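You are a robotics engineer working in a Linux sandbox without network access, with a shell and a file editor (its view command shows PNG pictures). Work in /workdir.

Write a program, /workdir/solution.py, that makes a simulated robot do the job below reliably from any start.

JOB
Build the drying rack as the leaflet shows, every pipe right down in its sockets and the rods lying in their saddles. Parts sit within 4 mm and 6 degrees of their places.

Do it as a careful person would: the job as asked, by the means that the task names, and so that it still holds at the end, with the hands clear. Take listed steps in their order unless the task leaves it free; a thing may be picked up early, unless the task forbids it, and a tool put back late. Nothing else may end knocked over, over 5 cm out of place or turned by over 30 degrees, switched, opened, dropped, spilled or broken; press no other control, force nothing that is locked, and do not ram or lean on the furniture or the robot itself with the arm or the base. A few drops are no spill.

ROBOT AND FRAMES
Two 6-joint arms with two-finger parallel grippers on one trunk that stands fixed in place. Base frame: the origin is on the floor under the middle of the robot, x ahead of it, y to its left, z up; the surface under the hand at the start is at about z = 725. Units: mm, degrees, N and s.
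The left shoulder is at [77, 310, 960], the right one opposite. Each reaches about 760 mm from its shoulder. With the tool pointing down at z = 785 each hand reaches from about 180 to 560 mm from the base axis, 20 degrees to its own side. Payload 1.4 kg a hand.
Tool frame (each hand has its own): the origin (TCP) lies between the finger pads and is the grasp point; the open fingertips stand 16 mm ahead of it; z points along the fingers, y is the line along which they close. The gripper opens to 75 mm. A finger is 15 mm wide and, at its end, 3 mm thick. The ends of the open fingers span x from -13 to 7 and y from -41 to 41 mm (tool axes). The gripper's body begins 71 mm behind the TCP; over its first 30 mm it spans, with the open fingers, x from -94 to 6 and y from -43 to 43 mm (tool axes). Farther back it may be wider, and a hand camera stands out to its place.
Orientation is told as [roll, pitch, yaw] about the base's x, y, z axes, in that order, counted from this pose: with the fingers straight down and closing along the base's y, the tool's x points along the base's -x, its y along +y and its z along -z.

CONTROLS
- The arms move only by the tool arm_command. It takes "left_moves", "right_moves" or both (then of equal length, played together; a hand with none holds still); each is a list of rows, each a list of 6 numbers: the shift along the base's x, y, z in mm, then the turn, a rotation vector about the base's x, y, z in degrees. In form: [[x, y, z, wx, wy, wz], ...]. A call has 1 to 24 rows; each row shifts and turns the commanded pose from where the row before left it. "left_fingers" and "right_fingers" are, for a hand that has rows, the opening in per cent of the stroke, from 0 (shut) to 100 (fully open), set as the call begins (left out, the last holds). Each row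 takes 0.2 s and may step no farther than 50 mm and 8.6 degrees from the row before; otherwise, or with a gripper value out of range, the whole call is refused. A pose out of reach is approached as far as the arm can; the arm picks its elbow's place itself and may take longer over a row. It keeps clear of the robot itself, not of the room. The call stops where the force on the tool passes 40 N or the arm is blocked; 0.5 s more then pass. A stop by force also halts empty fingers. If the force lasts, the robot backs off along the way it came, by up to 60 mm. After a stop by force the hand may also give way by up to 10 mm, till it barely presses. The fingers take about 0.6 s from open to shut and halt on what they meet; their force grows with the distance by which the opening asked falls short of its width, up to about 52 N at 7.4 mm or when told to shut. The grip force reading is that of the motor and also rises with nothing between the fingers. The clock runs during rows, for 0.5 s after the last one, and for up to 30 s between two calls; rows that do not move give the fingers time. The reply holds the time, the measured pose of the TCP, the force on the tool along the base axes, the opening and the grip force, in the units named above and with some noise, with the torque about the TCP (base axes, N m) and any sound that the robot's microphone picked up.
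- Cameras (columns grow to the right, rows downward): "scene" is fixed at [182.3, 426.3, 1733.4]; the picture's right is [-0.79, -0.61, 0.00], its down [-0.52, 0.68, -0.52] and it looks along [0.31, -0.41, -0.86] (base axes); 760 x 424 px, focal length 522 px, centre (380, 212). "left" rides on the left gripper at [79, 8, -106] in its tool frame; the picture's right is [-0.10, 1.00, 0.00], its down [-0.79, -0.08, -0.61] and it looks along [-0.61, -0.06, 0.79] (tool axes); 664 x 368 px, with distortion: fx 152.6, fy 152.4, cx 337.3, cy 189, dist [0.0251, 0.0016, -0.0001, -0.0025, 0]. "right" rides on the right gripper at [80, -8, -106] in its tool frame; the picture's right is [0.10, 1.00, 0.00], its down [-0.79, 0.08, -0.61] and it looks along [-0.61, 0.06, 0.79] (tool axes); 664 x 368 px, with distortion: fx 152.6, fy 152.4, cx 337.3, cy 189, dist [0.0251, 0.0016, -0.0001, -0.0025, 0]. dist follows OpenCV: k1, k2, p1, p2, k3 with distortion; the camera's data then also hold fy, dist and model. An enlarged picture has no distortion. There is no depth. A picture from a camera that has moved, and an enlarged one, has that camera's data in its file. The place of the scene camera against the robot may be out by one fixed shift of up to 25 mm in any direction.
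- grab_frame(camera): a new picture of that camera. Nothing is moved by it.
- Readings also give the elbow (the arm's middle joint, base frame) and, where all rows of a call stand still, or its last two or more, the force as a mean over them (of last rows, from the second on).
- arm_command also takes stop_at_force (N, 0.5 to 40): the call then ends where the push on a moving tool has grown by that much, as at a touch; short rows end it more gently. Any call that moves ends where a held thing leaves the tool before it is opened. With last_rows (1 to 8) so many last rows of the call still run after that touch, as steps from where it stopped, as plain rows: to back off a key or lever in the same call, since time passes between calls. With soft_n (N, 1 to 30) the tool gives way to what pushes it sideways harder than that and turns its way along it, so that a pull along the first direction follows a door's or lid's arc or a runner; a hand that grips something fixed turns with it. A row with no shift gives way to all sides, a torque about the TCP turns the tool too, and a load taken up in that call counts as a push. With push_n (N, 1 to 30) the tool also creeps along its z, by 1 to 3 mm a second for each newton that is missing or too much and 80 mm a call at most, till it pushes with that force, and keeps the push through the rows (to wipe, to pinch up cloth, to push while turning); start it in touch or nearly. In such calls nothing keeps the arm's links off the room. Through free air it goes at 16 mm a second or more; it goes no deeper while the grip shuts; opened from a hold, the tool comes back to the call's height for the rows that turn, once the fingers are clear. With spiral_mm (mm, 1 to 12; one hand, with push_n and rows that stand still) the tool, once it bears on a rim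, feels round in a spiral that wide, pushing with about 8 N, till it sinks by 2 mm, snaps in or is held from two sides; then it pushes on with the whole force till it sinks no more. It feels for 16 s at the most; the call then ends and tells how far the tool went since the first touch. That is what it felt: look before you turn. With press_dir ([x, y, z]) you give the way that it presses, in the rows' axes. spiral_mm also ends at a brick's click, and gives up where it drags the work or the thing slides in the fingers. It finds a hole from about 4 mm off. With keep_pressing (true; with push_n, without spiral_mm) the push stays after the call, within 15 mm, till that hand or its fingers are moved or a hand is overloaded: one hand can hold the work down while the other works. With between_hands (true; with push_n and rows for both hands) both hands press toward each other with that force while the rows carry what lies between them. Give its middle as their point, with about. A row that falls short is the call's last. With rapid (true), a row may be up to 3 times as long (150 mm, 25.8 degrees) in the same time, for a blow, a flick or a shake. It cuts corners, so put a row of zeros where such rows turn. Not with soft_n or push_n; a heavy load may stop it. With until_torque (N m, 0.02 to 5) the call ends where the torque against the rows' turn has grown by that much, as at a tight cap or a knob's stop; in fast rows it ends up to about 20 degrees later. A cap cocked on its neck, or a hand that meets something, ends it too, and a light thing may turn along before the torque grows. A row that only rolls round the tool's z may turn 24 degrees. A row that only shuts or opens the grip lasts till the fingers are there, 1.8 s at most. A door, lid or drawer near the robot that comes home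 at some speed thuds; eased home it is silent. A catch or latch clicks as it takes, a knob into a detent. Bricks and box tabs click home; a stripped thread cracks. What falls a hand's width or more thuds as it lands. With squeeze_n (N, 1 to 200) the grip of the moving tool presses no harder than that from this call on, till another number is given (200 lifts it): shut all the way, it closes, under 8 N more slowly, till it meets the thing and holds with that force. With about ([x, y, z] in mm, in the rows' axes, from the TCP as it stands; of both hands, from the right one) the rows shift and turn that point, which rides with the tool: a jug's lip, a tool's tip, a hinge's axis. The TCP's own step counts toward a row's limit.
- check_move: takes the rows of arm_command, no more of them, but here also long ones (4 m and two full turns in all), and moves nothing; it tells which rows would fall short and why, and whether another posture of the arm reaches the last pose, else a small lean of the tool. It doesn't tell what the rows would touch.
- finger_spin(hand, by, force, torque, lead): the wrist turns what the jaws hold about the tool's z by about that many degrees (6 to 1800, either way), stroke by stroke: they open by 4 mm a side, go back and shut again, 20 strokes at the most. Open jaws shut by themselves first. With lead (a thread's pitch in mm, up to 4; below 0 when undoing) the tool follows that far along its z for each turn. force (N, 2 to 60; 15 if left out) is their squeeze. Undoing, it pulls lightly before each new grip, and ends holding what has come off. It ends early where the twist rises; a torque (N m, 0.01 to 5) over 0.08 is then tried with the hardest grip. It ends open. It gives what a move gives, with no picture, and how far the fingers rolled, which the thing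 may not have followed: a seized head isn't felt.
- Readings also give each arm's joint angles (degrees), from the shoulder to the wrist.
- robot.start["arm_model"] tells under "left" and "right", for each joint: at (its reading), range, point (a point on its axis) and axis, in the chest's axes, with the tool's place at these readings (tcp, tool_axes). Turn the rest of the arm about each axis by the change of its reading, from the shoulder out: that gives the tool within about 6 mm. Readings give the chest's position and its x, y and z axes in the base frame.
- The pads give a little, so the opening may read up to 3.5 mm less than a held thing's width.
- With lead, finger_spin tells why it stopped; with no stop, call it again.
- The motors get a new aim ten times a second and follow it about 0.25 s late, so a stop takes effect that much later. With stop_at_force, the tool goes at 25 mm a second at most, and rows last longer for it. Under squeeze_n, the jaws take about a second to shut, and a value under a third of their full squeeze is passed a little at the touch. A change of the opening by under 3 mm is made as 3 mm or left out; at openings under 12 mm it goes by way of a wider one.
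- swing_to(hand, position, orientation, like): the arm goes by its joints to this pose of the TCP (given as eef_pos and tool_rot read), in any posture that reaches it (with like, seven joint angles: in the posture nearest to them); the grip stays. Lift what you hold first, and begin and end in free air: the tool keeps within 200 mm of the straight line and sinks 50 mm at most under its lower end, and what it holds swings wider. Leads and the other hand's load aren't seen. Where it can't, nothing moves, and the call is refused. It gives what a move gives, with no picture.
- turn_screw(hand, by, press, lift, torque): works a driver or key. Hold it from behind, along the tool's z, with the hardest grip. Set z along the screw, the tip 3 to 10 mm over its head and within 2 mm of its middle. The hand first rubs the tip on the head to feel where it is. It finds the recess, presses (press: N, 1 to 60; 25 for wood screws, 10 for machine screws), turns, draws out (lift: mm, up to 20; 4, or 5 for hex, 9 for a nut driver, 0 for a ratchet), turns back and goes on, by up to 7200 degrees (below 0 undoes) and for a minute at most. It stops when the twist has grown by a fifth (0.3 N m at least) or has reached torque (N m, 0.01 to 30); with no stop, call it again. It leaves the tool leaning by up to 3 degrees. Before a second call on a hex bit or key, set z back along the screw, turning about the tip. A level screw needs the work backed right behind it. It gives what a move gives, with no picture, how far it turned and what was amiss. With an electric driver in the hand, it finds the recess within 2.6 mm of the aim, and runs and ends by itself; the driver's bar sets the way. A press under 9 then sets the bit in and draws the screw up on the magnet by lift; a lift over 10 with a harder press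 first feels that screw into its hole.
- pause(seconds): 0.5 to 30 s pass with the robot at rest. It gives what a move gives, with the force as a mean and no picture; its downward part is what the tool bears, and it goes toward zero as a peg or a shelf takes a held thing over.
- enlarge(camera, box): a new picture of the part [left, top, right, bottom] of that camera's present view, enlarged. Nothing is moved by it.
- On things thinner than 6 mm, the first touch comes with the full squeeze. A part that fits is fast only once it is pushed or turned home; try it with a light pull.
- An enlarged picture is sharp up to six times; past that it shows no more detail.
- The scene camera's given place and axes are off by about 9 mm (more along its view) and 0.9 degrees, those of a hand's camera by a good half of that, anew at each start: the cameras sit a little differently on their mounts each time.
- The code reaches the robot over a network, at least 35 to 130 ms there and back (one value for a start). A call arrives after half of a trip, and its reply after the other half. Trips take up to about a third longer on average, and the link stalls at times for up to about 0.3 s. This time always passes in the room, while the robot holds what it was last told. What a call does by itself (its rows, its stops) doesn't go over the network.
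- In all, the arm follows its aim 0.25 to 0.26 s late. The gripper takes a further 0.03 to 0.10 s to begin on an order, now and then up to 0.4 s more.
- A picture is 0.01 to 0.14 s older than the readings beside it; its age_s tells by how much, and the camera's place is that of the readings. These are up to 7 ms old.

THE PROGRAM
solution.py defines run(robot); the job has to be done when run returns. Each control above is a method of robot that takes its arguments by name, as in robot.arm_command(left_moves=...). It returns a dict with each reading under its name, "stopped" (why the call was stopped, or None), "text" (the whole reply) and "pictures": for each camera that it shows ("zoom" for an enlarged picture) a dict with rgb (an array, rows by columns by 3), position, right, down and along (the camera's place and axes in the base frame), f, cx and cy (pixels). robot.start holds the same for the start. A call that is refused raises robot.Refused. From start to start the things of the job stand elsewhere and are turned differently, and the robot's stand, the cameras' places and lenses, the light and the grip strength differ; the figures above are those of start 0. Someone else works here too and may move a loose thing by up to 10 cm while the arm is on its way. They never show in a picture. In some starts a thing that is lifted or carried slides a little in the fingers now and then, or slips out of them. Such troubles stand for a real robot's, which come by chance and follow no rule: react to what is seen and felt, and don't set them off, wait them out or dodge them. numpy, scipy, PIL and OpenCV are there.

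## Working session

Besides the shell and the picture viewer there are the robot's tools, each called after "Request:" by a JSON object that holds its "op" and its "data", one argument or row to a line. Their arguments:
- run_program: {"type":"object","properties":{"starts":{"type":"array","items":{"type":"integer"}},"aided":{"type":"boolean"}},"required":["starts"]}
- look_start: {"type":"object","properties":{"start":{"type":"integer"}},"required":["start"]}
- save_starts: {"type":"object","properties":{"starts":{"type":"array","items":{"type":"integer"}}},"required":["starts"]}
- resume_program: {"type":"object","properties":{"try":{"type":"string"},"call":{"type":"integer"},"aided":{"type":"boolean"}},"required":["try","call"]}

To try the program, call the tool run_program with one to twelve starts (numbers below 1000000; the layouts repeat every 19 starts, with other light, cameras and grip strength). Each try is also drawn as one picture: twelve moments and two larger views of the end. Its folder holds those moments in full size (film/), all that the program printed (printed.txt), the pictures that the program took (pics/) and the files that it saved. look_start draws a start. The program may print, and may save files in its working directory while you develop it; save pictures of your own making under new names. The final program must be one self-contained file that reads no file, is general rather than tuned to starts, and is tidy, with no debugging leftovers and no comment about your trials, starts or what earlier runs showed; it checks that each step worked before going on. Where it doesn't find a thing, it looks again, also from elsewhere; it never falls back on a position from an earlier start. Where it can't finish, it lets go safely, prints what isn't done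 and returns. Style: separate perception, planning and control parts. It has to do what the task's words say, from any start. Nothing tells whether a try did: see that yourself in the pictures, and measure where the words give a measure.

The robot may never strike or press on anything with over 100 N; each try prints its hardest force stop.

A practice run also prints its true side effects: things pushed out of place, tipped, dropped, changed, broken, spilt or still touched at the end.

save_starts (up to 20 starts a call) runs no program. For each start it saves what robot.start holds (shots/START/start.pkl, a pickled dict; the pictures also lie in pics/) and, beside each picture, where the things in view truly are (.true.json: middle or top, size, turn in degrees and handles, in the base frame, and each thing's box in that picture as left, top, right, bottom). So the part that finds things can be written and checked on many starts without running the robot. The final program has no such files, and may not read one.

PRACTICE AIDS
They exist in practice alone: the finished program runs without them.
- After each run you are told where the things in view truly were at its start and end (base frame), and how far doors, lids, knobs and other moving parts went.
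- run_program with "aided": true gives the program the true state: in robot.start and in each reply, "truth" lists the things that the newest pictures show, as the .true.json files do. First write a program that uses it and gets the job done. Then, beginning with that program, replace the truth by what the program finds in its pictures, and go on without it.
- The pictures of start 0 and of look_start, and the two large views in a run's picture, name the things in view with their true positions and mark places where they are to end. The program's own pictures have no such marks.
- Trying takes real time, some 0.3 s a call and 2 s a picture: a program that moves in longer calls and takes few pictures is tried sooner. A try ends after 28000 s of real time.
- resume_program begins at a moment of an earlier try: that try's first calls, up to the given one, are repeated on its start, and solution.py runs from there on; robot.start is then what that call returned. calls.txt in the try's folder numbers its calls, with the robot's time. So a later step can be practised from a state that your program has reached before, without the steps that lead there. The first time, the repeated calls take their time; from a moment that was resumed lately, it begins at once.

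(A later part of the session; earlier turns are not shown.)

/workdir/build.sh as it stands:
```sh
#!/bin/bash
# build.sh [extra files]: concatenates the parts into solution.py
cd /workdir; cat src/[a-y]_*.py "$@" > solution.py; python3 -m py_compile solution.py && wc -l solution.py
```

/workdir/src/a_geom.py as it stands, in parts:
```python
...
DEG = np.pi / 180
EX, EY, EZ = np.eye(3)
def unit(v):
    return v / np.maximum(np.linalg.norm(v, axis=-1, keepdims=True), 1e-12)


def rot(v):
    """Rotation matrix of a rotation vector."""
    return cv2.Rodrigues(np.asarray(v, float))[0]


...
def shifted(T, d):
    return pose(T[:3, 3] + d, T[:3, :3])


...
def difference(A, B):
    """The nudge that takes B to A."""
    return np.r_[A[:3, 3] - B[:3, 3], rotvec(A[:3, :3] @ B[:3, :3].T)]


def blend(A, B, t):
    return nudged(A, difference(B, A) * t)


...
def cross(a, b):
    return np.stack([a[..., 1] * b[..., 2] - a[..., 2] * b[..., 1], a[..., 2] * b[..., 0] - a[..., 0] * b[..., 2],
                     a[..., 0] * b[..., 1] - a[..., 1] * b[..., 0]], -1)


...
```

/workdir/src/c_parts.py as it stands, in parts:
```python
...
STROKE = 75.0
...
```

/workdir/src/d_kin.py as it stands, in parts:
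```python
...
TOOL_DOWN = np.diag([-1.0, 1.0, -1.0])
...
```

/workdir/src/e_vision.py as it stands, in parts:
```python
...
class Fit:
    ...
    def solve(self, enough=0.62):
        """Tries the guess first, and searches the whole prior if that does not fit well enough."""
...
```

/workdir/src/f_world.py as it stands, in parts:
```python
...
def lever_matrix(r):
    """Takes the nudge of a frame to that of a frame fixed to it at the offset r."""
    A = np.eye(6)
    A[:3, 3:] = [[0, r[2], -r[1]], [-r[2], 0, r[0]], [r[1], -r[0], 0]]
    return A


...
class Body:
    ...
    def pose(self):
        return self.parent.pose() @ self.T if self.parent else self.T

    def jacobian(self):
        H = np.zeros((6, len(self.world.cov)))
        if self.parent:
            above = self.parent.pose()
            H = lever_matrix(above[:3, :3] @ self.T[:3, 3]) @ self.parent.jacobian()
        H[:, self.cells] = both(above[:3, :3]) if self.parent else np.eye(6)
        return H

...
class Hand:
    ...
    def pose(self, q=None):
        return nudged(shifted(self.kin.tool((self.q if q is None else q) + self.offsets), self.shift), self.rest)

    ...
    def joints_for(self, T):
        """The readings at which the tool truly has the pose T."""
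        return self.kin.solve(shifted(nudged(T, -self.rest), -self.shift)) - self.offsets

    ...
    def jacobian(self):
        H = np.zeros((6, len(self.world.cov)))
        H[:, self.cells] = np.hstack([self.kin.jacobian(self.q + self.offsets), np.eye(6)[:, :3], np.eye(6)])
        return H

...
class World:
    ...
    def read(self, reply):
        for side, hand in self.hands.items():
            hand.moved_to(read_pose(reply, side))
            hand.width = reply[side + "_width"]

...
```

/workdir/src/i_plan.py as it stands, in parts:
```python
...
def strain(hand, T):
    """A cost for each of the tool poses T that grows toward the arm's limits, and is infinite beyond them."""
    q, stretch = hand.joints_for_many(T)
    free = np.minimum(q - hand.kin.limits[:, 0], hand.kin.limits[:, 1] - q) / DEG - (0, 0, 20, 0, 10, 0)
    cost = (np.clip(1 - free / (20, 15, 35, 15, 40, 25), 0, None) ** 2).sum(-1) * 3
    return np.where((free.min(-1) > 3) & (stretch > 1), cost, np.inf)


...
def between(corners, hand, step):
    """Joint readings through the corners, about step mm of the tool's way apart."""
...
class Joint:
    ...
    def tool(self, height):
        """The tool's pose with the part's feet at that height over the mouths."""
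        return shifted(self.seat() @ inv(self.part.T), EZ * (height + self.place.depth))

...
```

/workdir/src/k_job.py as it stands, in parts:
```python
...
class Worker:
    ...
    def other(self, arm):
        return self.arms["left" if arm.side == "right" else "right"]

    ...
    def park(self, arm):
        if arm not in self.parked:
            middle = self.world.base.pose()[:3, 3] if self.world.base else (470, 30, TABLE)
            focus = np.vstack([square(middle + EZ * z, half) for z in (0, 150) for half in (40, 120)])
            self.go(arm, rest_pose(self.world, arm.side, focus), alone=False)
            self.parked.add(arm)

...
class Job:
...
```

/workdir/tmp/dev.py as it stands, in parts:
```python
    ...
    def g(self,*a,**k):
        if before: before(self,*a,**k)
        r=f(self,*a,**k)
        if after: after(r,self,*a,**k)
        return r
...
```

```bash
cd /workdir/runs; awk '/^\[167 /,/^\[262 /' 015_start9/log.txt | grep -v " v[0-9]" | cut -c1-190 | head -90
```

```text
[167 304s]   picked w 20.4 [-4.2 -0.   1.9]
[167 304s] INSERT left tee rail [-120.    0.  137.] [505.4 -19.7 862. ]
[173 316s]       pulse [ 0.   -0.22  0.   -0.77  0.26  0.  ] [-0.01 -0.15  0.53 -1.    0.03 -0.14] [499.7 -20.5 884.8] [2.7, -2.5, -0.1]
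[174 318s]       pulse [ 0.   -0.32  0.   -0.22  0.22  0.14] [-0.04  0.02 -0.13  0.01  0.06  0.1 ] [500.4 -20.4 885.3] [-1.6, 0.1, -2.6]
[175 319s]       pulse [ 0.   -0.28  0.   -0.14  0.05  0.  ] [-0.11 -0.2   0.1  -0.13 -0.07 -0.1 ] [501.2 -19.9 886.7] [0.5, -1.4, 0.8]
[176 321s]       pulse [ 0.   -0.16  0.   -0.08 -0.17  0.13] [-0.02 -0.03  0.09 -0.05 -0.25  0.08] [500.8 -20.3 886.4] [1.7, -1.6, -0.3]
[177 322s]       pulse [ 0.   -0.18  0.   -0.11  0.    0.  ] [ 0.11  0.   -0.02 -0.09  0.05  0.05] [500.6 -21.5 886.6] [-0.8, 0.3, -2.0]
[178 323s]       pulse [ 0.   -0.15  0.    0.    0.27  0.  ] [ 0.05 -0.03 -0.04  0.02  0.23  0.01] [500.8 -21.4 887.2] [1.4, -0.9, -0.8]
[179 325s]       pulse [0.   0.   0.   0.   0.18 0.  ] [ 0.01 -0.06  0.14 -0.11  0.11 -0.1 ] [500.9 -21.1 887.1] [0.5, -0.2, -0.5]
[180 326s]       pulse [0.   0.   0.   0.   0.09 0.  ] [-0.05  0.05  0.54  0.13  0.05 -0.02] [499.1 -18.8 883.6] [2.2, -2.0, -0.2]
[180 326s]   trim 6.8 -> 5.1 in 8
[182 328s]       pulse [ 0.   -0.42  0.   -0.62  0.05  0.  ] [-0.04 -0.95  1.45 -1.05 -0.01 -0.14] [498.2 -18.5 885.4] [1.1, -1.2, -0.7]
[183 330s]       pulse [ 0.   -0.21  0.   -0.73 -0.04  0.13] [ 0.04 -0.35  0.36 -0.66 -0.12  0.21] [499.1 -20.3 887.2] [0.6, 0.5, -0.6]
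[184 331s]       pulse [ 0.    0.    0.   -0.39  0.17 -0.11] [-0.01 -0.   -0.   -0.03  0.1  -0.11] [499.4 -20.  887.3] [1.1, -0.4, -1.2]
[185 332s]       pulse [ 0.    0.    0.   -0.36  0.06  0.  ] [ 0.03 -0.08  0.18 -0.16  0.08 -0.01] [499.4 -20.  887.3] [0.4, -0.5, -0.8]
[186 334s]       pulse [ 0.    0.    0.   -0.35  0.05  0.  ] [-0.01  0.02 -0.05 -0.28  0.02  0.04] [500.5 -20.8 887.7] [-0.8, 0.0, -1.3]
[187 335s]       pulse [ 0.    0.    0.   -0.05  0.   -0.07] [ 0.02  0.1  -0.13  0.04  0.01  0.02] [500.6 -21.1 887.5] [0.9, -1.6, -0.5]
[188 337s]       pulse [ 0.    0.    0.    0.    0.06 -0.1 ] [ 0.05 -0.01  0.06 -0.02  0.01 -0.12] [500.2 -21.3 887.3] [1.0, 0.8, -1.3]
[189 338s]       pulse [0.   0.   0.   0.   0.18 0.  ] [-0.04  0.02 -0.03  0.16  0.12  0.02] [500.2 -20.4 887.2] [0.7, -1.0, -0.9]
[189 338s]   trim 5.9 -> 3.4 in 8
[191 340s]       pulse [ 0.    0.    0.   -0.2  -0.07  0.  ] [-0.01  0.08  0.23 -0.16 -0.16 -0.03] [499.5 -20.3 885.5] [1.1, -0.6, -0.5]
[192 342s]       pulse [ 0.   -0.24  0.   -0.22  0.07  0.  ] [ 0.02 -0.22  0.94 -0.33  0.05 -0.  ] [497.6 -18.8 882.7] [1.2, -1.2, 0.6]
[193 343s]       pulse [-0.26 -0.54  0.   -0.62 -0.61  0.1 ] [-0.11 -0.55 -0.02 -0.41 -0.79  0.15] [498.9 -21.5 887.9] [1.0, -1.0, -0.6]
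[194 345s]       pulse [-0.28  0.    0.   -0.23 -0.19 -0.09] [-0.11  0.02  0.09 -0.08 -0.26 -0.07] [499.  -21.2 887.1] [1.5, -0.4, -0.2]
[195 346s]       pulse [ 0.    0.    0.   -0.22  0.49  0.  ] [ 0.01 -0.06  0.15 -0.07  0.57 -0.01] [499.6 -19.8 887.2] [0.6, -0.8, -1.5]
[196 348s]       pulse [ 0.    0.    0.   -0.28  0.    0.  ] [ 0.03  0.02  0.63 -0.44  0.03  0.02] [498.8 -19.4 884.1] [1.4, -0.4, -0.8]
[197 349s]       pulse [ 0.   -0.38  0.   -0.36  0.    0.  ] [ 0.06 -0.36  0.25 -0.29 -0.06 -0.02] [498.8 -20.4 886.3] [1.4, -1.6, 0.0]
[198 350s]       pulse [-0.27 -0.19  0.   -0.28 -0.46  0.  ] [-0.13 -0.39  0.63 -0.35 -0.5  -0.04] [498.1 -20.1 886.4] [1.0, -1.6, 0.4]
[198 350s]   trim 3.8 -> 6.0 in 8
[198 350s]   LOWER lean 31 [-2.4 -0.6  5.8 -2.1 -0.1  1.6] [-4.1 -0.   1.9]
[199 352s]   dipped [498.2 -20.4 884.9] [1.0, -0.2, 2.5]
[199 352s]   -> False [-2.3 -0.9  4.3 -2.  -0.4  0.1] [1.0, -0.2, 2.5]
[204 359s]       pulse [ 0.   -0.35  0.   -0.53  0.2   0.11] [-0.02 -0.52  0.86 -1.21  0.16 -0.01] [501.2 -20.7 886.4] [0.7, 0.0, -0.8]
[205 360s]       pulse [ 0.   -0.26  0.    0.    0.    0.12] [-0.03 -0.71  1.37 -0.28 -0.1  -0.05] [498.5 -18.4 885.7] [-1.0, 0.9, -1.2]
[206 362s]       pulse [ 0.   -0.25  0.   -0.78  0.    0.18] [ 0.04 -0.01  1.   -0.93  0.05  0.14] [498.2 -18.5 881.4] [1.7, -1.3, -0.7]
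[207 363s]       pulse [ 0.   -0.71  0.   -0.65  0.04  0.  ] [ 0.04 -0.49  0.8  -0.76  0.03  0.03] [498.4 -19.  882.3] [-1.9, 1.8, -0.6]
[208 364s]       pulse [ 0.   -0.62  0.   -0.55  0.09  0.  ] [ 0.02 -0.67  0.2  -0.37 -0.02  0.03] [499.5 -20.2 887.7] [1.6, -0.1, -0.8]
[209 366s]       pulse [ 0.    0.    0.   -0.35  0.16  0.  ] [ 0.05  0.08 -0.15  0.01  0.09  0.02] [499.7 -20.7 887.8] [1.9, 0.0, -0.1]
[210 367s]       pulse [ 0.    0.    0.   -0.26  0.21 -0.08] [-0.03 -0.06  0.11 -0.1  -0.05 -0.13] [499.8 -20.5 887.8] [0.2, -0.4, 0.2]
[211 369s]       pulse [ 0.    0.    0.   -0.26  0.17  0.  ] [-0.01  0.06  0.28 -0.34 -0.01 -0.01] [500.  -20.5 886.1] [0.3, -0.6, -0.3]
[211 369s]   trim 4.9 -> 3.0 in 8
[213 370s]       pulse [ 0.   -0.25  0.   -0.26  0.07  0.  ] [-0.02  0.04  0.62 -0.24  0.07 -0.01] [498.5 -18.8 882.7] [1.7, -0.5, -0.2]
[214 372s]       pulse [ 0.   -0.59  0.   -0.51 -0.05  0.  ] [ 0.04 -0.47  0.73 -0.67 -0.07 -0.05] [498.4 -19.4 883.7] [0.7, -0.7, -1.4]
[215 373s]       pulse [ 0.   -0.48  0.   -0.46  0.1   0.  ] [-0.03 -0.64  0.29 -0.55  0.08  0.04] [500.1 -20.2 888.6] [-0.5, -1.3, -0.8]
[216 375s]       pulse [ 0.    0.    0.   -0.17 -0.04  0.  ] [-0.02 -0.02  0.02 -0.   -0.01 -0.02] [500.2 -20.  888.7] [1.9, -1.2, -0.7]
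[217 376s]       pulse [ 0.    0.    0.   -0.18 -0.1   0.  ] [ 0.03  0.04 -0.08  0.08 -0.1  -0.04] [499.8 -20.4 888.6] [-0.2, -0.3, -1.3]
[218 378s]       pulse [ 0.    0.    0.   -0.21  0.07  0.  ] [-0.   -0.06  0.49 -0.35  0.07  0.03] [499.5 -19.9 886.9] [1.8, -1.6, 0.5]
[219 379s]       pulse [ 0.   -0.17  0.   -0.26  0.    0.  ] [ 0.1  -0.03  0.    0.02 -0.   -0.  ] [498.9 -20.6 887.1] [0.5, -0.4, -1.3]
[220 380s]       pulse [-0.29 -0.17  0.   -0.28 -0.48  0.  ] [-0.1   0.06 -0.02  0.01 -0.5   0.04] [498.7 -21.  886.4] [0.5, -0.8, -1.1]
[220 380s]   trim 3.6 -> 5.2 in 8
[222 383s]       pulse [-0.29 -0.26  0.   -0.36 -0.3   0.  ] [-0.11 -0.68  0.85 -0.99 -0.41 -0.15] [499.1 -21.5 888.5] [0.8, 0.4, -0.5]
[223 384s]       pulse [-0.29  0.    0.   -0.11 -0.19  0.15] [-0.19  0.02  0.78 -0.26 -0.08  0.23] [498.3 -19.  884.3] [1.0, -1.5, -0.2]
[224 386s]       pulse [ 0.   -0.41  0.   -0.47  0.14  0.  ] [ 0.08 -0.32  0.42 -0.14  0.11  0.05] [497.4 -18.9 885.1] [1.3, -1.2, -0.7]
[225 387s]       pulse [ 0.    0.   -0.71 -0.11  0.25 -0.15] [-0.01  0.03 -0.42  0.01  0.37 -0.01] [499.4 -19.  887.3] [0.7, -1.2, -0.1]
[226 389s]       pulse [ 0.    0.    0.   -0.36 -0.13 -0.09] [-0.04  0.03  0.33 -0.61 -0.22 -0.12] [500.  -19.8 885.8] [1.3, -1.7, 0.1]
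[227 390s]       pulse [ 0.   -0.31  0.   -0.05  0.    0.  ] [ 0.02 -0.23  0.43  0.08 -0.04  0.04] [498.4 -18.9 885.4] [1.5, -1.9, -0.5]
[228 391s]       pulse [ 0.   -0.29  0.   -0.46  0.06  0.  ] [ 0.01 -0.36  0.2  -0.41  0.08  0.02] [499.5 -19.6 888.1] [0.8, -1.0, -0.8]
[229 393s]       pulse [ 0.    0.    0.   -0.23  0.    0.  ] [-0.01  0.02 -0.04  0.02 -0.   -0.01] [499.6 -19.6 888.1] [1.0, -0.4, -1.2]
[229 393s]   trim 5.7 -> 4.8 in 8
[229 393s]   LOWER lean 32 [-0.7 -0.   7.6 -0.5 -0.1  1.9] [-3.9 -0.   2.4]
[230 394s]   dipped [499.  -18.7 882.8] [0.0, -0.5, 1.8]
[230 394s]   -> False [-1.5  0.9  1.7 -1.3  1.  -2.9] [0.0, -0.5, 1.8]
[235 401s]       pulse [-0.27 -0.36  0.   -0.66 -0.41  0.31] [-0.27 -0.46  0.43 -1.05 -0.62  0.19] [500.3 -19.5 887.5] [-0.9, -0.3, -1.6]
[236 403s]       pulse [0.   0.   0.   0.   0.16 0.  ] [0.03 0.07 0.16 0.17 0.06 0.02] [499.1 -18.7 885.8] [1.2, -0.7, -0.3]
[237 404s]       pulse [ 0.   -0.25  0.   -0.29  0.18  0.  ] [-0.02 -0.72  1.39 -1.21  0.09 -0.07] [499.4 -18.4 886.1] [0.1, -0.6, -0.8]
[238 405s]       pulse [ 0.   -0.23  0.   -0.22  0.04  0.1 ] [ 0.12 -0.43  0.53 -0.25  0.02  0.12] [498.3 -18.9 887.4] [0.3, -0.6, -0.5]
[239 407s]       pulse [-0.28  0.    0.   -0.39 -0.41  0.  ] [-0.23 -0.11  0.24 -0.51 -0.59 -0.06] [499.5 -19.3 887.4] [1.6, -1.0, -0.1]
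[240 408s]       pulse [ 0.    0.    0.   -0.1   0.29  0.  ] [ 0.09  0.08  0.4  -0.13  0.29  0.04] [498.5 -18.5 884.7] [1.6, -1.5, 0.0]
[241 410s]       pulse [-0.25 -0.4   0.   -0.29 -0.4   0.  ] [-0.23 -0.64  0.58 -0.49 -0.43  0.04] [499.3 -18.1 887.5] [1.6, -1.1, -1.7]
[242 411s]       pulse [ 0.    0.    0.   -0.29  0.06  0.  ] [-0.02  0.06  0.53 -0.36  0.04 -0.1 ] [498.8 -17.2 884.5] [0.8, 0.1, -0.2]
[242 411s]   trim 7.0 -> 5.2 in 8
[244 414s]       pulse [ 0.   -0.37  0.   -0.46  0.13  0.  ] [-0.01 -0.48  0.96 -0.5   0.02 -0.07] [497.2 -16.4 884. ] [1.5, -2.5, -0.3]
[245 415s]       pulse [ 0.    0.   -0.79 -0.12  0.08  0.  ] [ 0.1  -0.05 -0.   -0.13  0.12  0.01] [497.3 -17.3 884.7] [0.8, -0.2, -0.4]
[246 416s]       pulse [ 0.    0.   -0.77  0.    0.23  0.  ] [-0.04  0.08 -0.16  0.12  0.31  0.05] [498.1 -16.4 884.9] [2.6, -1.4, -0.3]
[247 418s]       pulse [ 0.    0.   -0.75  0.   -0.14  0.  ] [ 0.02 -0.04  0.09 -0.08 -0.17 -0.08] [497.7 -16.9 884.8] [-0.1, -0.5, -0.7]
[248 419s]       pulse [ 0.    0.   -0.75  0.    0.06  0.  ] [ 0.02  0.14 -0.59  0.23  0.1   0.09] [498.9 -17.9 886.6] [-0.2, -0.9, -1.3]
[249 421s]       pulse [ 0.   -0.16  0.   -0.34  0.    0.  ] [-0.02 -0.02  0.05 -0.05 -0.01 -0.02] [499.  -17.7 886.5] [0.2, 0.3, -0.6]
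[250 422s]       pulse [ 0.   -0.17  0.   -0.34 -0.03  0.  ] [-0.04 -0.08  0.07 -0.12  0.03 -0.01] [499.5 -17.5 887. ] [0.7, -0.8, -0.5]
[251 423s]       pulse [ 0.    0.    0.   -0.29 -0.16  0.  ] [ 0.03  0.    0.52 -0.49 -0.24 -0.03] [498.7 -18.1 884.5] [0.0, -1.3, -1.4]
[251 423s]   trim 5.5 -> 5.0 in 8
[253 425s]       pulse [ 0.   -0.38  0.   -0.41  0.16  0.  ] [-0.07 -0.35  0.28 -0.35 -0.01 -0.12] [499.  -17.5 886.4] [0.4, -0.5, -0.9]
[254 427s]       pulse [ 0.   -0.18  0.   -0.31  0.    0.12] [ 0.03 -0.14  0.68 -0.38  0.01  0.09] [497.9 -17.  884.3] [1.6, -1.7, 1.9]
[255 428s]       pulse [ 0.    0.   -0.64  0.    0.06  0.  ] [-0.   -0.01  0.   -0.04 -0.03  0.07] [498.  -17.2 884.3] [0.8, -0.6, -0.9]
[256 430s]       pulse [ 0.   -0.37  0.   -0.46  0.07  0.  ] [-0.06 -0.36  0.34 -0.5   0.13 -0.02] [499.3 -17.2 886.3] [1.4, -0.2, 0.3]
[257 431s]       pulse [ 0.   -0.2   0.   -0.27 -0.2   0.  ] [-0.08  0.03 -0.11  0.1  -0.39 -0.03] [499.1 -17.5 886.3] [1.7, -1.0, -0.5]
[258 432s]       pulse [ 0.   -0.19  0.   -0.28 -0.04  0.  ] [ 0.1  -0.09  0.06 -0.09  0.05  0.03] [498.8 -18.3 886.9] [1.7, -0.9, -1.4]
[259 434s]       pulse [ 0.    0.    0.   -0.25  0.18  0.  ] [ 0.11  0.03 -0.04  0.02  0.14 -0.  ] [498.5 -18.8 886.9] [0.1, 0.0, -0.8]
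[260 435s]       pulse [-0.29 -0.16  0.   -0.22 -0.42  0.  ] [-0.21 -0.27  0.56 -0.33 -0.57  0.02] [498.1 -18.1 886.3] [1.3, -1.8, -0.7]
[260 435s]   trim 5.7 -> 6.0 in 8
[260 435s]   LOWER lean 32 [-2.4  1.5  5.3 -2.3  1.7  0.9] [-4.  -0.   2.2]
```

```bash
cd /workdir/runs; grep -E "INSERT|LOWER|  -> |trim|VERIFY" 015_start1/log.txt | sed 's/^\[[0-9]* [0-9]*s\] *//' | awk '/^trim/{t=t" "$2">"$4"("$6")";next} /^LOWER/{sub(/\] \[.*/,"]");printf "   %s |%s ",$0,t;t="";next} {print}' | cut -c1-210
```

```text
INSERT right long pipe [-120.   -80.    77.5] [ 590.  -114.4  802.5]
   LOWER lean 41 [1.4 0.7 3.7] | 1.7>1.0(4) 3.2>0.8(6) -> True [ -2.4   3.1 -22. ] [-1.2, -0.3, 1.6]
VERIFY None [ 0.   0.2  0.9  0.1 -0.1 -0. ]
INSERT left long pipe [120.  -80.   77.5] [587.3 125.4 802.5]
   LOWER lean 25 [1.9 0.2 4.5] | 0.4>0.4(0) 4.3>2.6(8) 3.9>3.5(8) 3.7>4.3(8) -> True [  1.3   1.8 -18.3] [-0.1, 0.0, -0.2]
VERIFY None [ 0.4  0.1  0.7 -0.1  0.2 -0. ]
INSERT left long pipe [-120.    80.    77.5] [ 429.6 -116.1  802.5]
   LOWER lean 28 [ 2.2 -3.1 10.2] | 1.1>0.7(2) 5.0>2.7(8) 3.3>4.5(8) 3.6>3.2(8) -> True [ -1.1  -2.1 -17.8] [-1.6, 2.1, -0.8]
VERIFY None [ 0.4  0.1  1.   0.   0.2 -0. ]
INSERT left long pipe [120.   80.   77.5] [427.  123.8 802.5]
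   LOWER lean 2 [ 1.6 -1.1  3.4] | 1.3>0.9(3) 3.8>0.9(2) -> True [  1.    0.9 -18.4] [-1.0, 1.1, 0.4]
VERIFY None [ 0.3 -0.4  0.8 -0.1  0.1 -0. ]
INSERT left tee rail [-120.    0.  137.] [ 509.4 -115.2  862. ]
   LOWER lean 31 [ 0.3  1.  -1.8  0.1  1.2  4.3] | 0.7>0.7(0) 2.6>4.1(8) 4.6>6.7(8) 6.8>6.4(8) -> False [ 0.4  0.  -6.   0.1  0.2  0.6] [-0.3, -0.3, -1.1]
   LOWER lean 34 [ 1.1 -0.5  7.5  0.8 -0.6  6.1] | 2.4>0.8(3) -> True [  0.3  -0.9 -20.1  -0.1  -1.  -18.3] [-0.6, 1.1, 0.8]
VERIFY None [ 0.3 -0.2  2.3  0.3  0.4 -0.2]
INSERT left tee rail [120.   0. 137.] [506.8 124.8 862. ]
   LOWER lean 11 [ 1.5 -1.1  0.1  1.  -0.5  6.8] | 1.4>1.2(5) 3.6>5.5(8) 5.8>6.1(8) 6.2>6.4(8) -> True [  1.6  -1.6 -21.4   1.   -1.4 -20.1] [-0.9, -1.4, 0.4]
VERIFY None [ 0.1 -0.5 -0.  -0.2  0.4 -0. ]
INSERT right rod [  0. -40. 157.] [547.8   5.1 882. ]
   LOWER lean 33 [0.1 0.9 6.3 1.  0.5 5.6] | 0.5>0.5(0) 4.1>4.7(8) 2.1>2.2(8) 1.7>2.0(8) -> True [ -0.4   1.1 -10.5  -0.2   0.7 -13.6] [-2.3, -0.6, 1.3]
VERIFY None [-1.2 -0.1  2.6  0.   0.2 -0. ]
INSERT right rod [  0.  40. 157.] [467.7   4.3 882. ]
   LOWER lean 15 [0.9 1.1 5.4 1.  0.6 7.6] | 1.0>0.8(2) 3.7>0.7(1) -> True [ -1.2   0.8 -11.1  -1.5   0.4 -11.1] [0.6, 0.4, 2.4]
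VERIFY None [ 0.  -0.4  0.8  0.   1.  -0.2]
INSERT right short pipe [-120.   -80.   181.5] [ 589.  -114.4  906.5]
   LOWER lean 31 [1.2 0.4 6.3] | 1.7>0.7(1) 3.6>1.0(3) -> False [-0.1  0.9 -2.8] [-1.0, 0.6, 0.8]
   LOWER lean 32 [0.9 0.1 6.7] | 5.2>1.4(8) 5.3>1.0(1) 0.6>0.6(0) -> False [ 0.   0.3 -2.1] [-0.8, -0.3, 0.3]
   LOWER lean 32 [1.1 2.4 6. ] | 4.5>0.6(8) 1.3>0.6(5) -> True [  3.2   1.7 -20. ] [-0.1, 0.4, 3.1]
VERIFY None [-0.8 -0.8 -0.3  0.  -0.1 -0. ]
INSERT left short pipe [120.  -80.  181.5] [586.6 125.6 906.5]
   LOWER lean 25 [0.1 0.5 3.3] | 2.1>0.9(2) 4.3>9.7(8) 9.0>5.5(8) 5.1>5.2(8) -> False [ 1.1 -0.2  1.1] [-0.1, 0.1, 0.2]
   LOWER lean 32 [ 0.6 -0.5  6.7] | 4.2>1.6(8) 1.9>0.9(3) -> True [  1.3   0.5 -20.1] [-0.5, 0.1, 0.8]
VERIFY None [ 0.1 -0.6  0.3  0.7 -0.2  0. ]
INSERT left short pipe [-120.    80.   181.5] [ 429.1 -116.1  906.5]
   LOWER lean 32 [ 1.  -1.   7.6] | 1.4>0.6(4) 4.9>0.9(3) 2.8>0.9(4) -> True [  1.1  -0.2 -19. ] [-0.6, 1.5, 0.3]
VERIFY None [ 1.  -0.9  1.7  0.1  0.2  0. ]
INSERT left short pipe [120.   80.  181.5] [426.6 123.9 906.5]
   LOWER lean 1 [ 0.6 -0.7  4.4] | 1.4>1.6(5) 0.8>0.8(0) -> True [ -0.2  -0.7 -20. ] [-1.3, 1.7, -0.3]
VERIFY None [-0.  -0.   1.5  0.3  0.5 -0. ]
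INSERT right elbow rail [-120.    0.  226.] [ 509.1 -115.2  951. ]
   LOWER lean 21 [-1.  -0.1  9.2 -0.9 -0.2  2.7] | 1.6>0.5(2) 4.4>0.9(8) 2.2>2.9(8) 3.3>3.6(8) -> False [-1.   0.1 -0.8 -1.  -0.  -4.9] [-0.1, 0.1, 0.8]
   LOWER lean 20 [-0.6  0.4  6.9 -0.6  0.4  2.1] | 3.8>1.7(8) 2.8>2.2(8) 3.0>2.7(8) -> True [  0.2  -0.5 -19.6   0.1  -0.2 -21. ] [0.3, -0.6, 0.0]
VERIFY None [-0.5 -1.4  0.8 -0.2  0.1 -0.1]
INSERT right elbow rail [120.   0. 226.] [506.8 124.7 951. ]
   LOWER lean 52 [-2.4  0.1  6.4 -1.8 -0.2  2.6] | 1.1>1.0(1) 4.7>5.0(8) 7.0>6.8(8) 6.7>4.5(8) -> False [-2.8  0.3 -2.8 -2.3 -0.3 -5.2] [-1.3, -0.9, -0.3]
   LOWER lean 50 [-1.6 -0.   9.3 -0.8  0.2  3.2] | 8.4>4.3(8) 6.2>5.8(8) 6.8>4.4(8) -> False [-2.6  0.1 -1.6 -1.9  0.2 -5.8] [-0.1, -0.2, -1.0]
   LOWER lean 50 [-2.5  1.4  4.1 -1.9  1.5 -0.9] | 4.9>5.0(8) 6.7>5.2(8) 6.8>5.6(8) -> False [-3.6  0.7 -2.1 -3.   0.5 -6. ] [-1.0, -0.8, 0.2]
   LOWER lean 49 [-3.6 -2.4  2.1 -3.3 -3.3 -1.9] | 4.4>4.9(8) 4.2>7.0(8) 8.5>7.4(8) -> False [-3.2 -2.   0.7 -2.9 -3.  -3.3] [-0.9, -1.1, -0.1]
   LOWER lean 50 [-3.2  0.5  9.1 -3.   0.7  1.9] | 6.8>4.4(8) 5.3>5.1(8) 5.8>5.3(8) -> False [-2.   2.3  8.2 -1.8  2.5  0.3] [0.0, -1.1, 2.6]
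   LOWER lean 49 [-0.9  1.2  6.8  1.9  0.8  1.8] | 13.3>4.5(8) 3.1>4.8(8) 5.1>5.0(8) -> False [-0.5  3.1  6.2  2.4  2.5  0.6] [-0.2, 1.4, 4.9]
   LOWER lean 48 [-4.5  0.1 -1.8 -2.2 -0.4 -5.3] | 7.9>5.1(8) 5.0>5.4(8) 6.1>7.3(8) -> True [ -3.2  -0.9 -18.6  -1.   -0.7 -19.3] [-0.8, -0.8, -0.2]
VERIFY None [-0.3 -0.2  1.4  0.4 -0.  -0.1]
INSERT right rod [  0. -40. 246.] [549.    5.9 971. ]
   LOWER lean 42 [-1.1  0.8  5.5 -0.9 -0.4  5.5] | 1.3>0.9(1) 4.6>2.5(8) 2.6>1.7(8) 2.4>2.0(8) -> True [ -0.6   1.8 -12.6  -1.1   0.5 -13.6] [-0.3, -1.1, 2.1]
VERIFY None [0.4 0.  2.7 0.  0.1 0.3]
INSERT right rod [  0.  40. 246.] [469.1   4.3 971. ]
   LOWER lean 23 [-1.   0.5  4.4 -0.7 -1.4  4.6] | 0.6>0.6(0) 5.7>1.8(8) 2.2>1.5(8) 1.3>1.7(8) -> False [-0.8  1.1 -2.9 -0.9 -0.8 -5.6] [-0.9, -0.8, 1.0]
   LOWER lean 23 [-0.6  1.2  4.5 -0.2 -1.8  5.8] | 4.4>2.9(8) 1.2>0.8(4) -> True [  0.9   0.7 -10.4   1.5  -2.4 -10.6] [0.6, 0.6, 3.4]
VERIFY None [ 0.3 -1.1  2.5 -0.   0.5  0.6]
```

```bash
cd /workdir/runs; awk '/^\[6[0-9] /,/^\[22[0-9] /' 015_start2/log.txt | grep -E "long pipe|LOWER|  -> |trim|PICK|picked|dipped|VERIFY" | cut -c1-150 | head -90
```

```text
[60 230s] SURVEYED [('base', 17, 473, 26, 725), ('long pipe#9', 8, 539, 244, 795), ('long pipe#10', 10, 522, 297, 795), ('long pipe#11', 9, 596, 262, 
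[60 230s] PICK left long pipe#11 [596.1 262.  794.6] lean 30 grip [14.7  0.  31.7]
[64 243s]    v30 l f415 long pipe#11 s0.75 w0.60 n159 sh1.00 z0.8 d[ 0.2 -0.8  0.6 -0.  -0.2 -0. ]
[66 245s]    v31 l f394 long pipe#11 s0.76 w0.49 n169 sh1.00 z3.7 d[ 0.2  2.5 -0.4  0.1  0.   0. ]
[67 247s]   trim 0.6 -> 0.6 in 0
[70 251s]    v32 l f444 long pipe#11 s0.75 w0.64 n152 sh0.73 z0.7 d[-0.1  0.1  0.5 -0.1 -0.6 -0. ]
[70 251s]   picked w 20.0 [14.7  0.  32.7]
[70 251s] INSERT left long pipe [-120.   -80.    77.5] [597.3  99.7 802.5]
[72 254s]    v33 l f300 long pipe#11 s0.76 w0.66 n102 sh0.72 z0.3 d[-0.2  0.1  0.1 -0.  -0.1 -0. ]
[73 254s]    v34 s f2395 long pipe#11 s0.95 w0.77 n73 sh0.45 z1.0 d[ 0.5  0.4  0.4 -0.   0.2 -0. ]
[75 256s]    v35 l f314 long pipe#11 s0.79 w0.73 n107 sh0.73 z0.2 d[-0.1  0.1  0.1  0.  -0.   0. ]
[83 268s]   trim 4.2 -> 3.6 in 8
[84 268s]    v36 l f318 long pipe#11 s0.73 w0.56 n95 sh0.65 z0.2 d[-0.1  0.   0.  -0.   0.  -0. ]
[92 279s]   trim 4.3 -> 1.9 in 8
[93 279s]    v37 l f311 long pipe#11 s0.75 w0.66 n105 sh0.73 z0.2 d[-0.1  0.1  0.  -0.  -0.  -0. ]
[101 290s]   trim 2.8 -> 1.6 in 8
[101 290s]   LOWER lean 32 [ 1.4 -0.6  3.8] [14.7  0.  32.7]
[102 292s]   dipped [591.5 102.8 856.2] [0.8, -0.3, 0.7]
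[102 292s]   -> False [-0.4  0.4 -1.8] [0.8, -0.3, 0.7]
[104 294s]    v38 l f293 long pipe#11 s0.73 w0.64 n99 sh0.72 z0.2 d[-0.1  0.1  0.1  0.   0.   0. ]
[105 294s]    v39 s f2374 long pipe#11 s0.97 w0.90 n73 sh0.45 z0.7 d[ 0.1  0.4  0.4  0.   0.2 -0. ]
[107 296s]    v40 l f312 long pipe#11 s0.76 w0.70 n106 sh0.73 z0.2 d[ 0.  -0.   0.  -0.  -0.1  0. ]
[111 302s]   trim 5.7 -> 1.0 in 4
[112 302s]    v41 l f305 long pipe#11 s0.79 w0.72 n102 sh0.72 z0.2 d[-0. -0. -0. -0. -0.  0.]
[112 302s]   trim 1.0 -> 1.0 in 0
[112 302s]   LOWER lean 31 [ 1.9 -1.1  4.8] [14.7  0.  32.7]
[113 304s]   dipped [594.3 101.8 856.1] [-0.6, 0.0, 0.6]
[113 304s]   -> False [ 0.  -0.1 -2. ] [-0.6, 0.0, 0.6]
[115 306s]    v42 l f292 long pipe#11 s0.73 w0.64 n99 sh0.72 z0.2 d[-0.1  0.1  0.1 -0.   0.   0. ]
[116 306s]    v43 s f2374 long pipe#11 s0.96 w0.84 n73 sh0.45 z0.5 d[-0.2  0.2  0.5  0.1  0.1  0. ]
[118 308s]    v44 l f318 long pipe#11 s0.73 w0.64 n107 sh0.73 z0.4 d[ 0.  -0.  -0.1 -0.1 -0.1 -0. ]
[123 315s]   trim 4.8 -> 0.6 in 5
[124 315s]    v45 l f311 long pipe#11 s0.78 w0.67 n104 sh0.72 z0.3 d[ 0.   0.  -0.1 -0.  -0.  -0. ]
[124 315s]   trim 0.7 -> 0.7 in 0
[124 315s]   LOWER lean 31 [-0.3 -0.3  4.4] [14.7  0.  32.6]
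[125 317s]   dipped [593.2 102.6 856.1] [-1.5, 1.3, 0.1]
[125 317s]   -> False [-1.1  0.9 -2. ] [-1.5, 1.3, 0.1]
[127 319s]    v46 l f293 long pipe#11 s0.70 w0.62 n99 sh0.72 z0.2 d[-0.1  0.1  0.  -0.   0.   0. ]
[128 319s]    v47 s f2374 long pipe#11 s0.94 w0.78 n73 sh0.45 z1.2 d[ 0.6 -0.2  0.3 -0.   0.1 -0. ]
[130 321s]    v48 l f303 long pipe#11 s0.78 w0.65 n102 sh0.72 z0.3 d[-0.1  0.   0.  -0.  -0.1  0. ]
[135 328s]   trim 7.3 -> 0.9 in 5
[136 328s]    v49 l f302 long pipe#11 s0.78 w0.70 n102 sh0.72 z0.4 d[-0.1  0.   0.  -0.  -0.  -0. ]
[144 340s]   trim 1.1 -> 1.2 in 8
[145 340s]    v50 l f302 long pipe#11 s0.74 w0.62 n102 sh0.72 z0.1 d[-0.1  0.   0.  -0.  -0.  -0. ]
[153 351s]   trim 1.9 -> 2.1 in 8
[153 351s]   LOWER lean 32 [ 2.6 -0.8  3.6] [14.7  0.  32.6]
[154 353s]   dipped [593.  103.1 854.1] [-2.2, -0.8, 0.7]
[159 359s]   -> True [  0.4  -0.2 -18.8] [1.9, -0.9, 2.6]
[162 363s]    v51 l f507 long pipe#11 s0.82 w0.69 n160 sh0.82 z1.1 d[-0.5  0.9  1.3 -0.   0.1  0. ]
[163 363s]    v52 s f2541 long pipe#11 s0.89 w0.79 n109 sh0.64 z0.4 d[-0.1  0.4  0.7  0.   0.  -0. ]
[163 363s]   VERIFY None [ 0.2 -0.5  0.9  0.  -0.1 -0. ]
[163 363s] PICK left long pipe#10 [522.6 297.2 794.7] lean 40 grip [-3.  0.  1.]
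[165 368s]    v53 l f362 long pipe#10 s0.81 w0.61 n167 sh1.00 z0.8 d[-0.8  0.5 -0.5  0.1 -0.   0. ]
[167 370s]    v54 l f347 long pipe#10 s0.84 w0.68 n132 sh1.00 z1.6 d[ 0.1 -1.1 -0.1  0.1 -0.  -0. ]
[170 374s]   trim 1.8 -> 0.7 in 2
[173 378s]    v55 l f376 long pipe#10 s0.92 w0.87 n59 sh0.39 z1.2 d[ 0.1  0.1  1.3  0.2 -0.4 -0. ]
[173 378s]   picked w 20.0 [-4.3  0.1  0.5]
[173 378s] INSERT left long pipe [-120.    80.    77.5] [589.2 -60.2 802.5]
[176 385s]    v56 l f248 long pipe#10 s0.85 w0.80 n39 sh0.39 z0.1 d[-0.  -0.   0.1 -0.  -0.   0. ]
[177 385s]    v57 s f2405 long pipe#10 s0.91 w0.77 n42 sh0.28 z0.5 d[ 0.1  0.5  0.3  0.2  0.4 -0. ]
[179 387s]    v58 l f271 long pipe#10 s0.79 w0.75 n43 sh0.39 z0.7 d[ 0.  -0.1  0.3  0.   0.  -0. ]
[187 398s]   trim 5.9 -> 3.1 in 8
[188 398s]    v59 l f266 long pipe#10 s0.80 w0.77 n42 sh0.39 z0.5 d[-0.2  0.  -0.  -0.  -0.   0. ]
[196 410s]   trim 4.5 -> 2.2 in 8
[197 410s]    v60 l f262 long pipe#10 s0.77 w0.76 n42 sh0.39 z0.5 d[-0.1  0.  -0.  -0.1 -0.   0. ]
[205 421s]   trim 3.1 -> 3.1 in 8
[205 421s]   LOWER lean 44 [ 0.5 -1.2  5.6] [-4.6  0.   0.1]
[206 423s]   dipped [583.6 -56.3 819.9] [0.2, 0.1, 0.7]
[206 423s]   -> False [-0.5  0.1  0.5] [0.2, 0.1, 0.7]
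[208 424s]    v61 l f238 long pipe#10 s0.72 w0.64 n39 sh0.40 z0.4 d[-0.2  0.  -0.1 -0.   0.   0. ]
[209 424s]    v62 s f2360 long pipe#10 s0.95 w0.95 n39 sh0.26 z1.3 d[-0.4  0.9 -0.2 -0.8 -1.3  0. ]
[211 427s]    v63 l f264 long pipe#10 s0.84 w0.83 n43 sh0.40 z0.8 d[-0.1 -0.   0.  -0.1 -0.   0. ]
[219 438s]   trim 5.2 -> 5.0 in 8
```

```bash
cd /workdir; cat > src/j_control.py <<'E'
# ======================================================================================
# Control: moves one arm by joint targets, making up for the joints' friction and softness.
# ======================================================================================

class Stopped(Exception):
    """The robot cut a move short."""


class Arm:
    STIFFNESS = np.array([80, 80, 80, 10, 10, 10]) * 1000.0       # N mm per radian
    FRICTION = np.array([0.35, 1.3, 1.0, 0.85, 0.6, 0.6]) * DEG   # how far an aim must lead its joint to move it
    GRAIN = np.array([0.1, 0.14, 0.25, 0.04, 0.03, 0.06]) * DEG   # scatter of a joint's smallest steps
    KICK = np.array([0.92, 1.7, 1.4, 1.15, 1.35, 1.3])            # the least pulse that moves a joint, over its friction
    KICK_GAIN = np.array([0.5, 0.3, 0.8, 0.7, 1.3, 0.8])

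    def __init__(self, robot, hand):
        self.robot, self.hand, self.side, self.kin = robot, hand, hand.side, hand.kin
        self.aim, self.friction, self.kick = hand.q.copy(), self.FRICTION, np.tile(self.KICK, (2, 1))
        self.reply = robot.start

    def take(self, reply):
        self.reply = reply
        self.hand.world.read(reply)

    def send(self, aims, opening=None, **options):
        """Plays joint aims, one a row; steps that are too long are split."""
        rows = []
        for aim in np.clip(aims, *(self.kin.limits + (DEG, -DEG)).T):
            step = difference(self.kin.tool(aim), self.kin.tool(self.aim))
            n = int(max(np.linalg.norm(step[:3]) / 44, np.linalg.norm(step[3:]) / (7.8 * DEG))) + 1
            for q in np.linspace(self.aim, aim, n + 1)[1:]:
                step, self.aim = difference(self.kin.tool(q), self.kin.tool(self.aim)), q
                rows.append([float(v) for v in np.r_[step[:3], step[3:] / DEG]])
        if opening is not None:
            options[self.side + "_fingers"] = float(np.clip(100 * opening / STROKE, 0, 100))
        for i in range(0, len(rows), 24):
            self.take(self.robot.arm_command(**{self.side + "_moves": rows[i:i + 24]}, **options))
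            if self.reply["stopped"]:
                self.aim = self.hand.q.copy()
                raise Stopped(self.reply["stopped"])

    def follow(self, path, hold=1, **options):
        """Goes through joint readings, one a row."""
        steps = np.diff([self.hand.q] + list(path), axis=0)
        aims = list(path + self.friction * np.sign(steps) * (np.abs(steps) > 0.03 * DEG))
        self.send(aims + aims[-1:] * hold, **options)

    def travel(self, corners, speed=170.0, **options):
        """Goes through corners in joint space, easing off and on, and learns from where the joints come to rest."""
        fine = np.array([corners[0]] + between(corners, self.hand, 2.0))
        rows = int(len(fine) * 2.0 / (speed * 0.2) * 1.25) + 2
        t = np.linspace(0, 1, rows + 1)[1:]
        t = t - 0.6 * np.sin(2 * np.pi * t) / (2 * np.pi)
        self.follow(fine[np.rint(t * (len(fine) - 1)).astype(int)], hold=2, **options)
        lag = self.aim - self.hand.q
        self.aim = self.hand.q + np.clip(lag, -1.25 * self.friction, 1.25 * self.friction)

    def line(self, T, speed=100.0):
        """Joint readings along the straight way to the tool pose T."""
        start = self.hand.pose()
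        d = difference(T, start)
        n = int(max(np.linalg.norm(d[:3]), np.linalg.norm(d[3:]) * 250) / (speed * 0.2)) + 1
        return np.array([self.hand.joints_for(blend(start, T, (i + 1) / n)) for i in range(n)])

    def feel(self):
        """Sways the joints a little to and fro, to learn their friction and their sag in this posture."""
        signs, q = np.array([1, 1, -1, 1, 1, 1]), self.hand.q.copy()
        swing = signs * (self.friction + np.array([0.35, 0.7, 0.9, 0.7, 0.7, 0.7]) * DEG)
        lags = []
        for shares in ((0.5, 1, 1, 0, -0.6, -0.85, -1, -1), (0, 0.6, 0.85, 1, 1)):
            self.send([q + share * swing for share in shares])
            lags.append(self.aim - self.hand.q)
        self.friction = np.clip(signs * (lags[1] - lags[0]) / 2, 0.6 * self.FRICTION, 1.7 * self.FRICTION)
        self.aim = self.aim - np.mean(lags, 0)
        self.kick = np.tile(self.KICK, (2, 1))

    def trim(self, T, weights, tries=12):
        """Brings the tool so close to T that its nudge from there, times weights, is shorter than 1; returns that length.

        Joints stick and then jump, so each try moves only those that are worth it, by a short pulse.
        """
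        for left in range(tries, -1, -1):
            miss = weights @ difference(T, self.hand.pose())
            if np.linalg.norm(miss) < 1 or not left:
                return np.linalg.norm(miss)
            self.pulse(self.cheapest_step(weights @ self.kin.jacobian(self.hand.q + self.hand.offsets), miss))

    def cheapest_step(self, J, miss):
        """The joint step that is expected to leave the least of the miss, given how coarsely each joint steps."""
        effect, best = (J * J).sum(0), (np.inf, None)
        for used in itertools.product((0, 1), repeat=6):
            A = J * used
            step = np.linalg.solve(A.T @ A + np.diag(0.06 * effect + 1e-6), A.T @ miss)
            left = ((miss - A @ step) ** 2).sum() + effect @ (0.06 * step ** 2 + used * self.GRAIN ** 2)
            if any(used) and left < best[0]:
                best = left, step
        return np.clip(best[1], -DEG, DEG)

    def pulse(self, step):
        """Moves joints by small steps: the aim leaps past their friction and falls back to where they are to rest."""
        rest, up = self.hand.q + step, (step > 0).astype(int)
        leap = rest + np.sign(step) * self.kick[up, range(6)] * self.friction + step * self.KICK_GAIN
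        early = np.r_[leap[0], rest[1:]]
        self.send([early] * (2 if step[0] else 1) + [leap, rest, rest])
        short = rest - self.hand.q
        change = np.clip(0.35 * np.sign(step) * short, -0.07 * DEG, 0.07 * DEG) * (1 + self.KICK_GAIN) / self.friction
        self.kick[up, range(6)] += change
        self.kick = np.clip(self.kick, 0.75 * self.KICK, 1.4 * self.KICK)
        self.aim = self.aim - np.where((step == 0) & (np.abs(short) > 0.2 * DEG), 0.6 * short, 0)

    def dip(self, angle):
        """Lowers or raises the tool by the shoulder joint alone, which makes its way exactly known."""
        aims = np.tile(self.hand.q, (5, 1))
        aims[:, 1] += np.sign(angle) * self.friction[1] + angle * np.array([0.3, 0.65, 1, 1, 1])
        self.send(aims)

    def grip(self, opening, rows=4, **options):
        self.send([self.aim] * rows, opening, **options)

    def give(self, force, point):
        """How far the aim must lie beyond the joints for the arm to press with a force through a point of the room."""
        J = self.kin.jacobian(self.hand.q + self.hand.offsets)
        return J.T @ np.r_[force, cross(point - self.hand.pose()[:3, 3], force)] / self.STIFFNESS


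E
cat > tmp/exp9.py <<'E'
def _run(robot):
    job=Job(robot);W=job.worker;w=W.world;out=[];rng=np.random.default_rng(int(robot.start['left_eef_pos'][0]*10))
    P=[]
    f=Arm.pulse
    def pulse(s,step):
        q=s.hand.q.copy();k=s.kick.copy();f(s,step);P.append(dict(step=step,got=s.hand.q-q,kick=k,fr=s.friction.copy(),n=len(out),q=q))
    Arm.pulse=pulse
    for arm in W.arms.values():
        sg=-1 if arm.side=='left' else 1;h=arm.hand
        W.park(W.other(arm));W.parked.discard(arm);n=0
        while n<7:
            R=rot(EZ*sg*rng.uniform(0,35)*DEG)
            T=pose(arm.kin.points[0]*(1,1,0)+R@(rng.uniform(300,620),0,rng.uniform(960,1010)),R@rot(EZ*rng.uniform(-40,40)*DEG)@rot(-EY*rng.uniform(0,50)*DEG)@TOOL_DOWN@rot(EZ*rng.choice([0,0,70,-70])*DEG))
            if not strain(h,T)<1.2 or not strain(h,shifted(T,EZ*30))<2 or T[0,3]>560: continue
            n+=1
            arm.travel([h.q,h.joints_for(shifted(T,EZ*25))]);e0=h.q-h.joints_for(shifted(T,EZ*25));a=arm.aim.copy()
            b=[];g=arm.send
            def send(aims,*a,**k): g(aims,*a,**k);b.append(arm.aim-h.q)
            arm.send=send;arm.feel();del arm.send
            feet=[T[:3,3]-EZ*70] if n%2 else [T[:3,3]-EZ*22+s*80*unit(T[:3,0]*(1,1,0)) for s in (-1,1)]
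            q=h.joints_for(T);sh=h.kin.jacobian(q)[:,1];lev=[lever_matrix(m-T[:3,3]) for m in feet];rise=np.mean(lev,0)[2];rate=-1/(rise@sh)
            landed=np.eye(6)+np.outer(sh,rise)*rate
            rows=[l[:2]@landed/(0.55*len(feet)**.5) for l in lev]+[landed[3:5]/(1.2*DEG),[(lev[0]-lev[-1])[2]@landed/2.5,rise/3.5]]
            Wt=np.vstack(rows);q[1]-=rate*8;H=h.pose(q)
            arm.follow(arm.line(H,30),hold=2);e1=h.q-q
            m0=np.linalg.norm(Wt@difference(H,h.pose()));c=_CALL[0];m1=arm.trim(H,Wt,12);c=_CALL[0]-c
            qb=h.q.copy();arm.dip(rate*8);m2=np.linalg.norm(Wt[:-1]@difference(T,h.pose()))
            out.append(dict(side=arm.side,q=q,e0=e0,e1=e1,fr=arm.friction,mid=np.mean(b,0),m=(m0,m1,m2),c=c,dip=h.q-qb,want=rate*8,rail=n%2==0))
        arm.travel([h.q,h.joints_for(pose(arm.kin.points[0]*(1,1,0)+(280,0,1030),TOOL_DOWN))])
    pickle.dump((out,P),open('trim.pkl','wb'))
E
./build.sh tmp/dev.py tmp/exp9.py
```

```text
2066 solution.py
```

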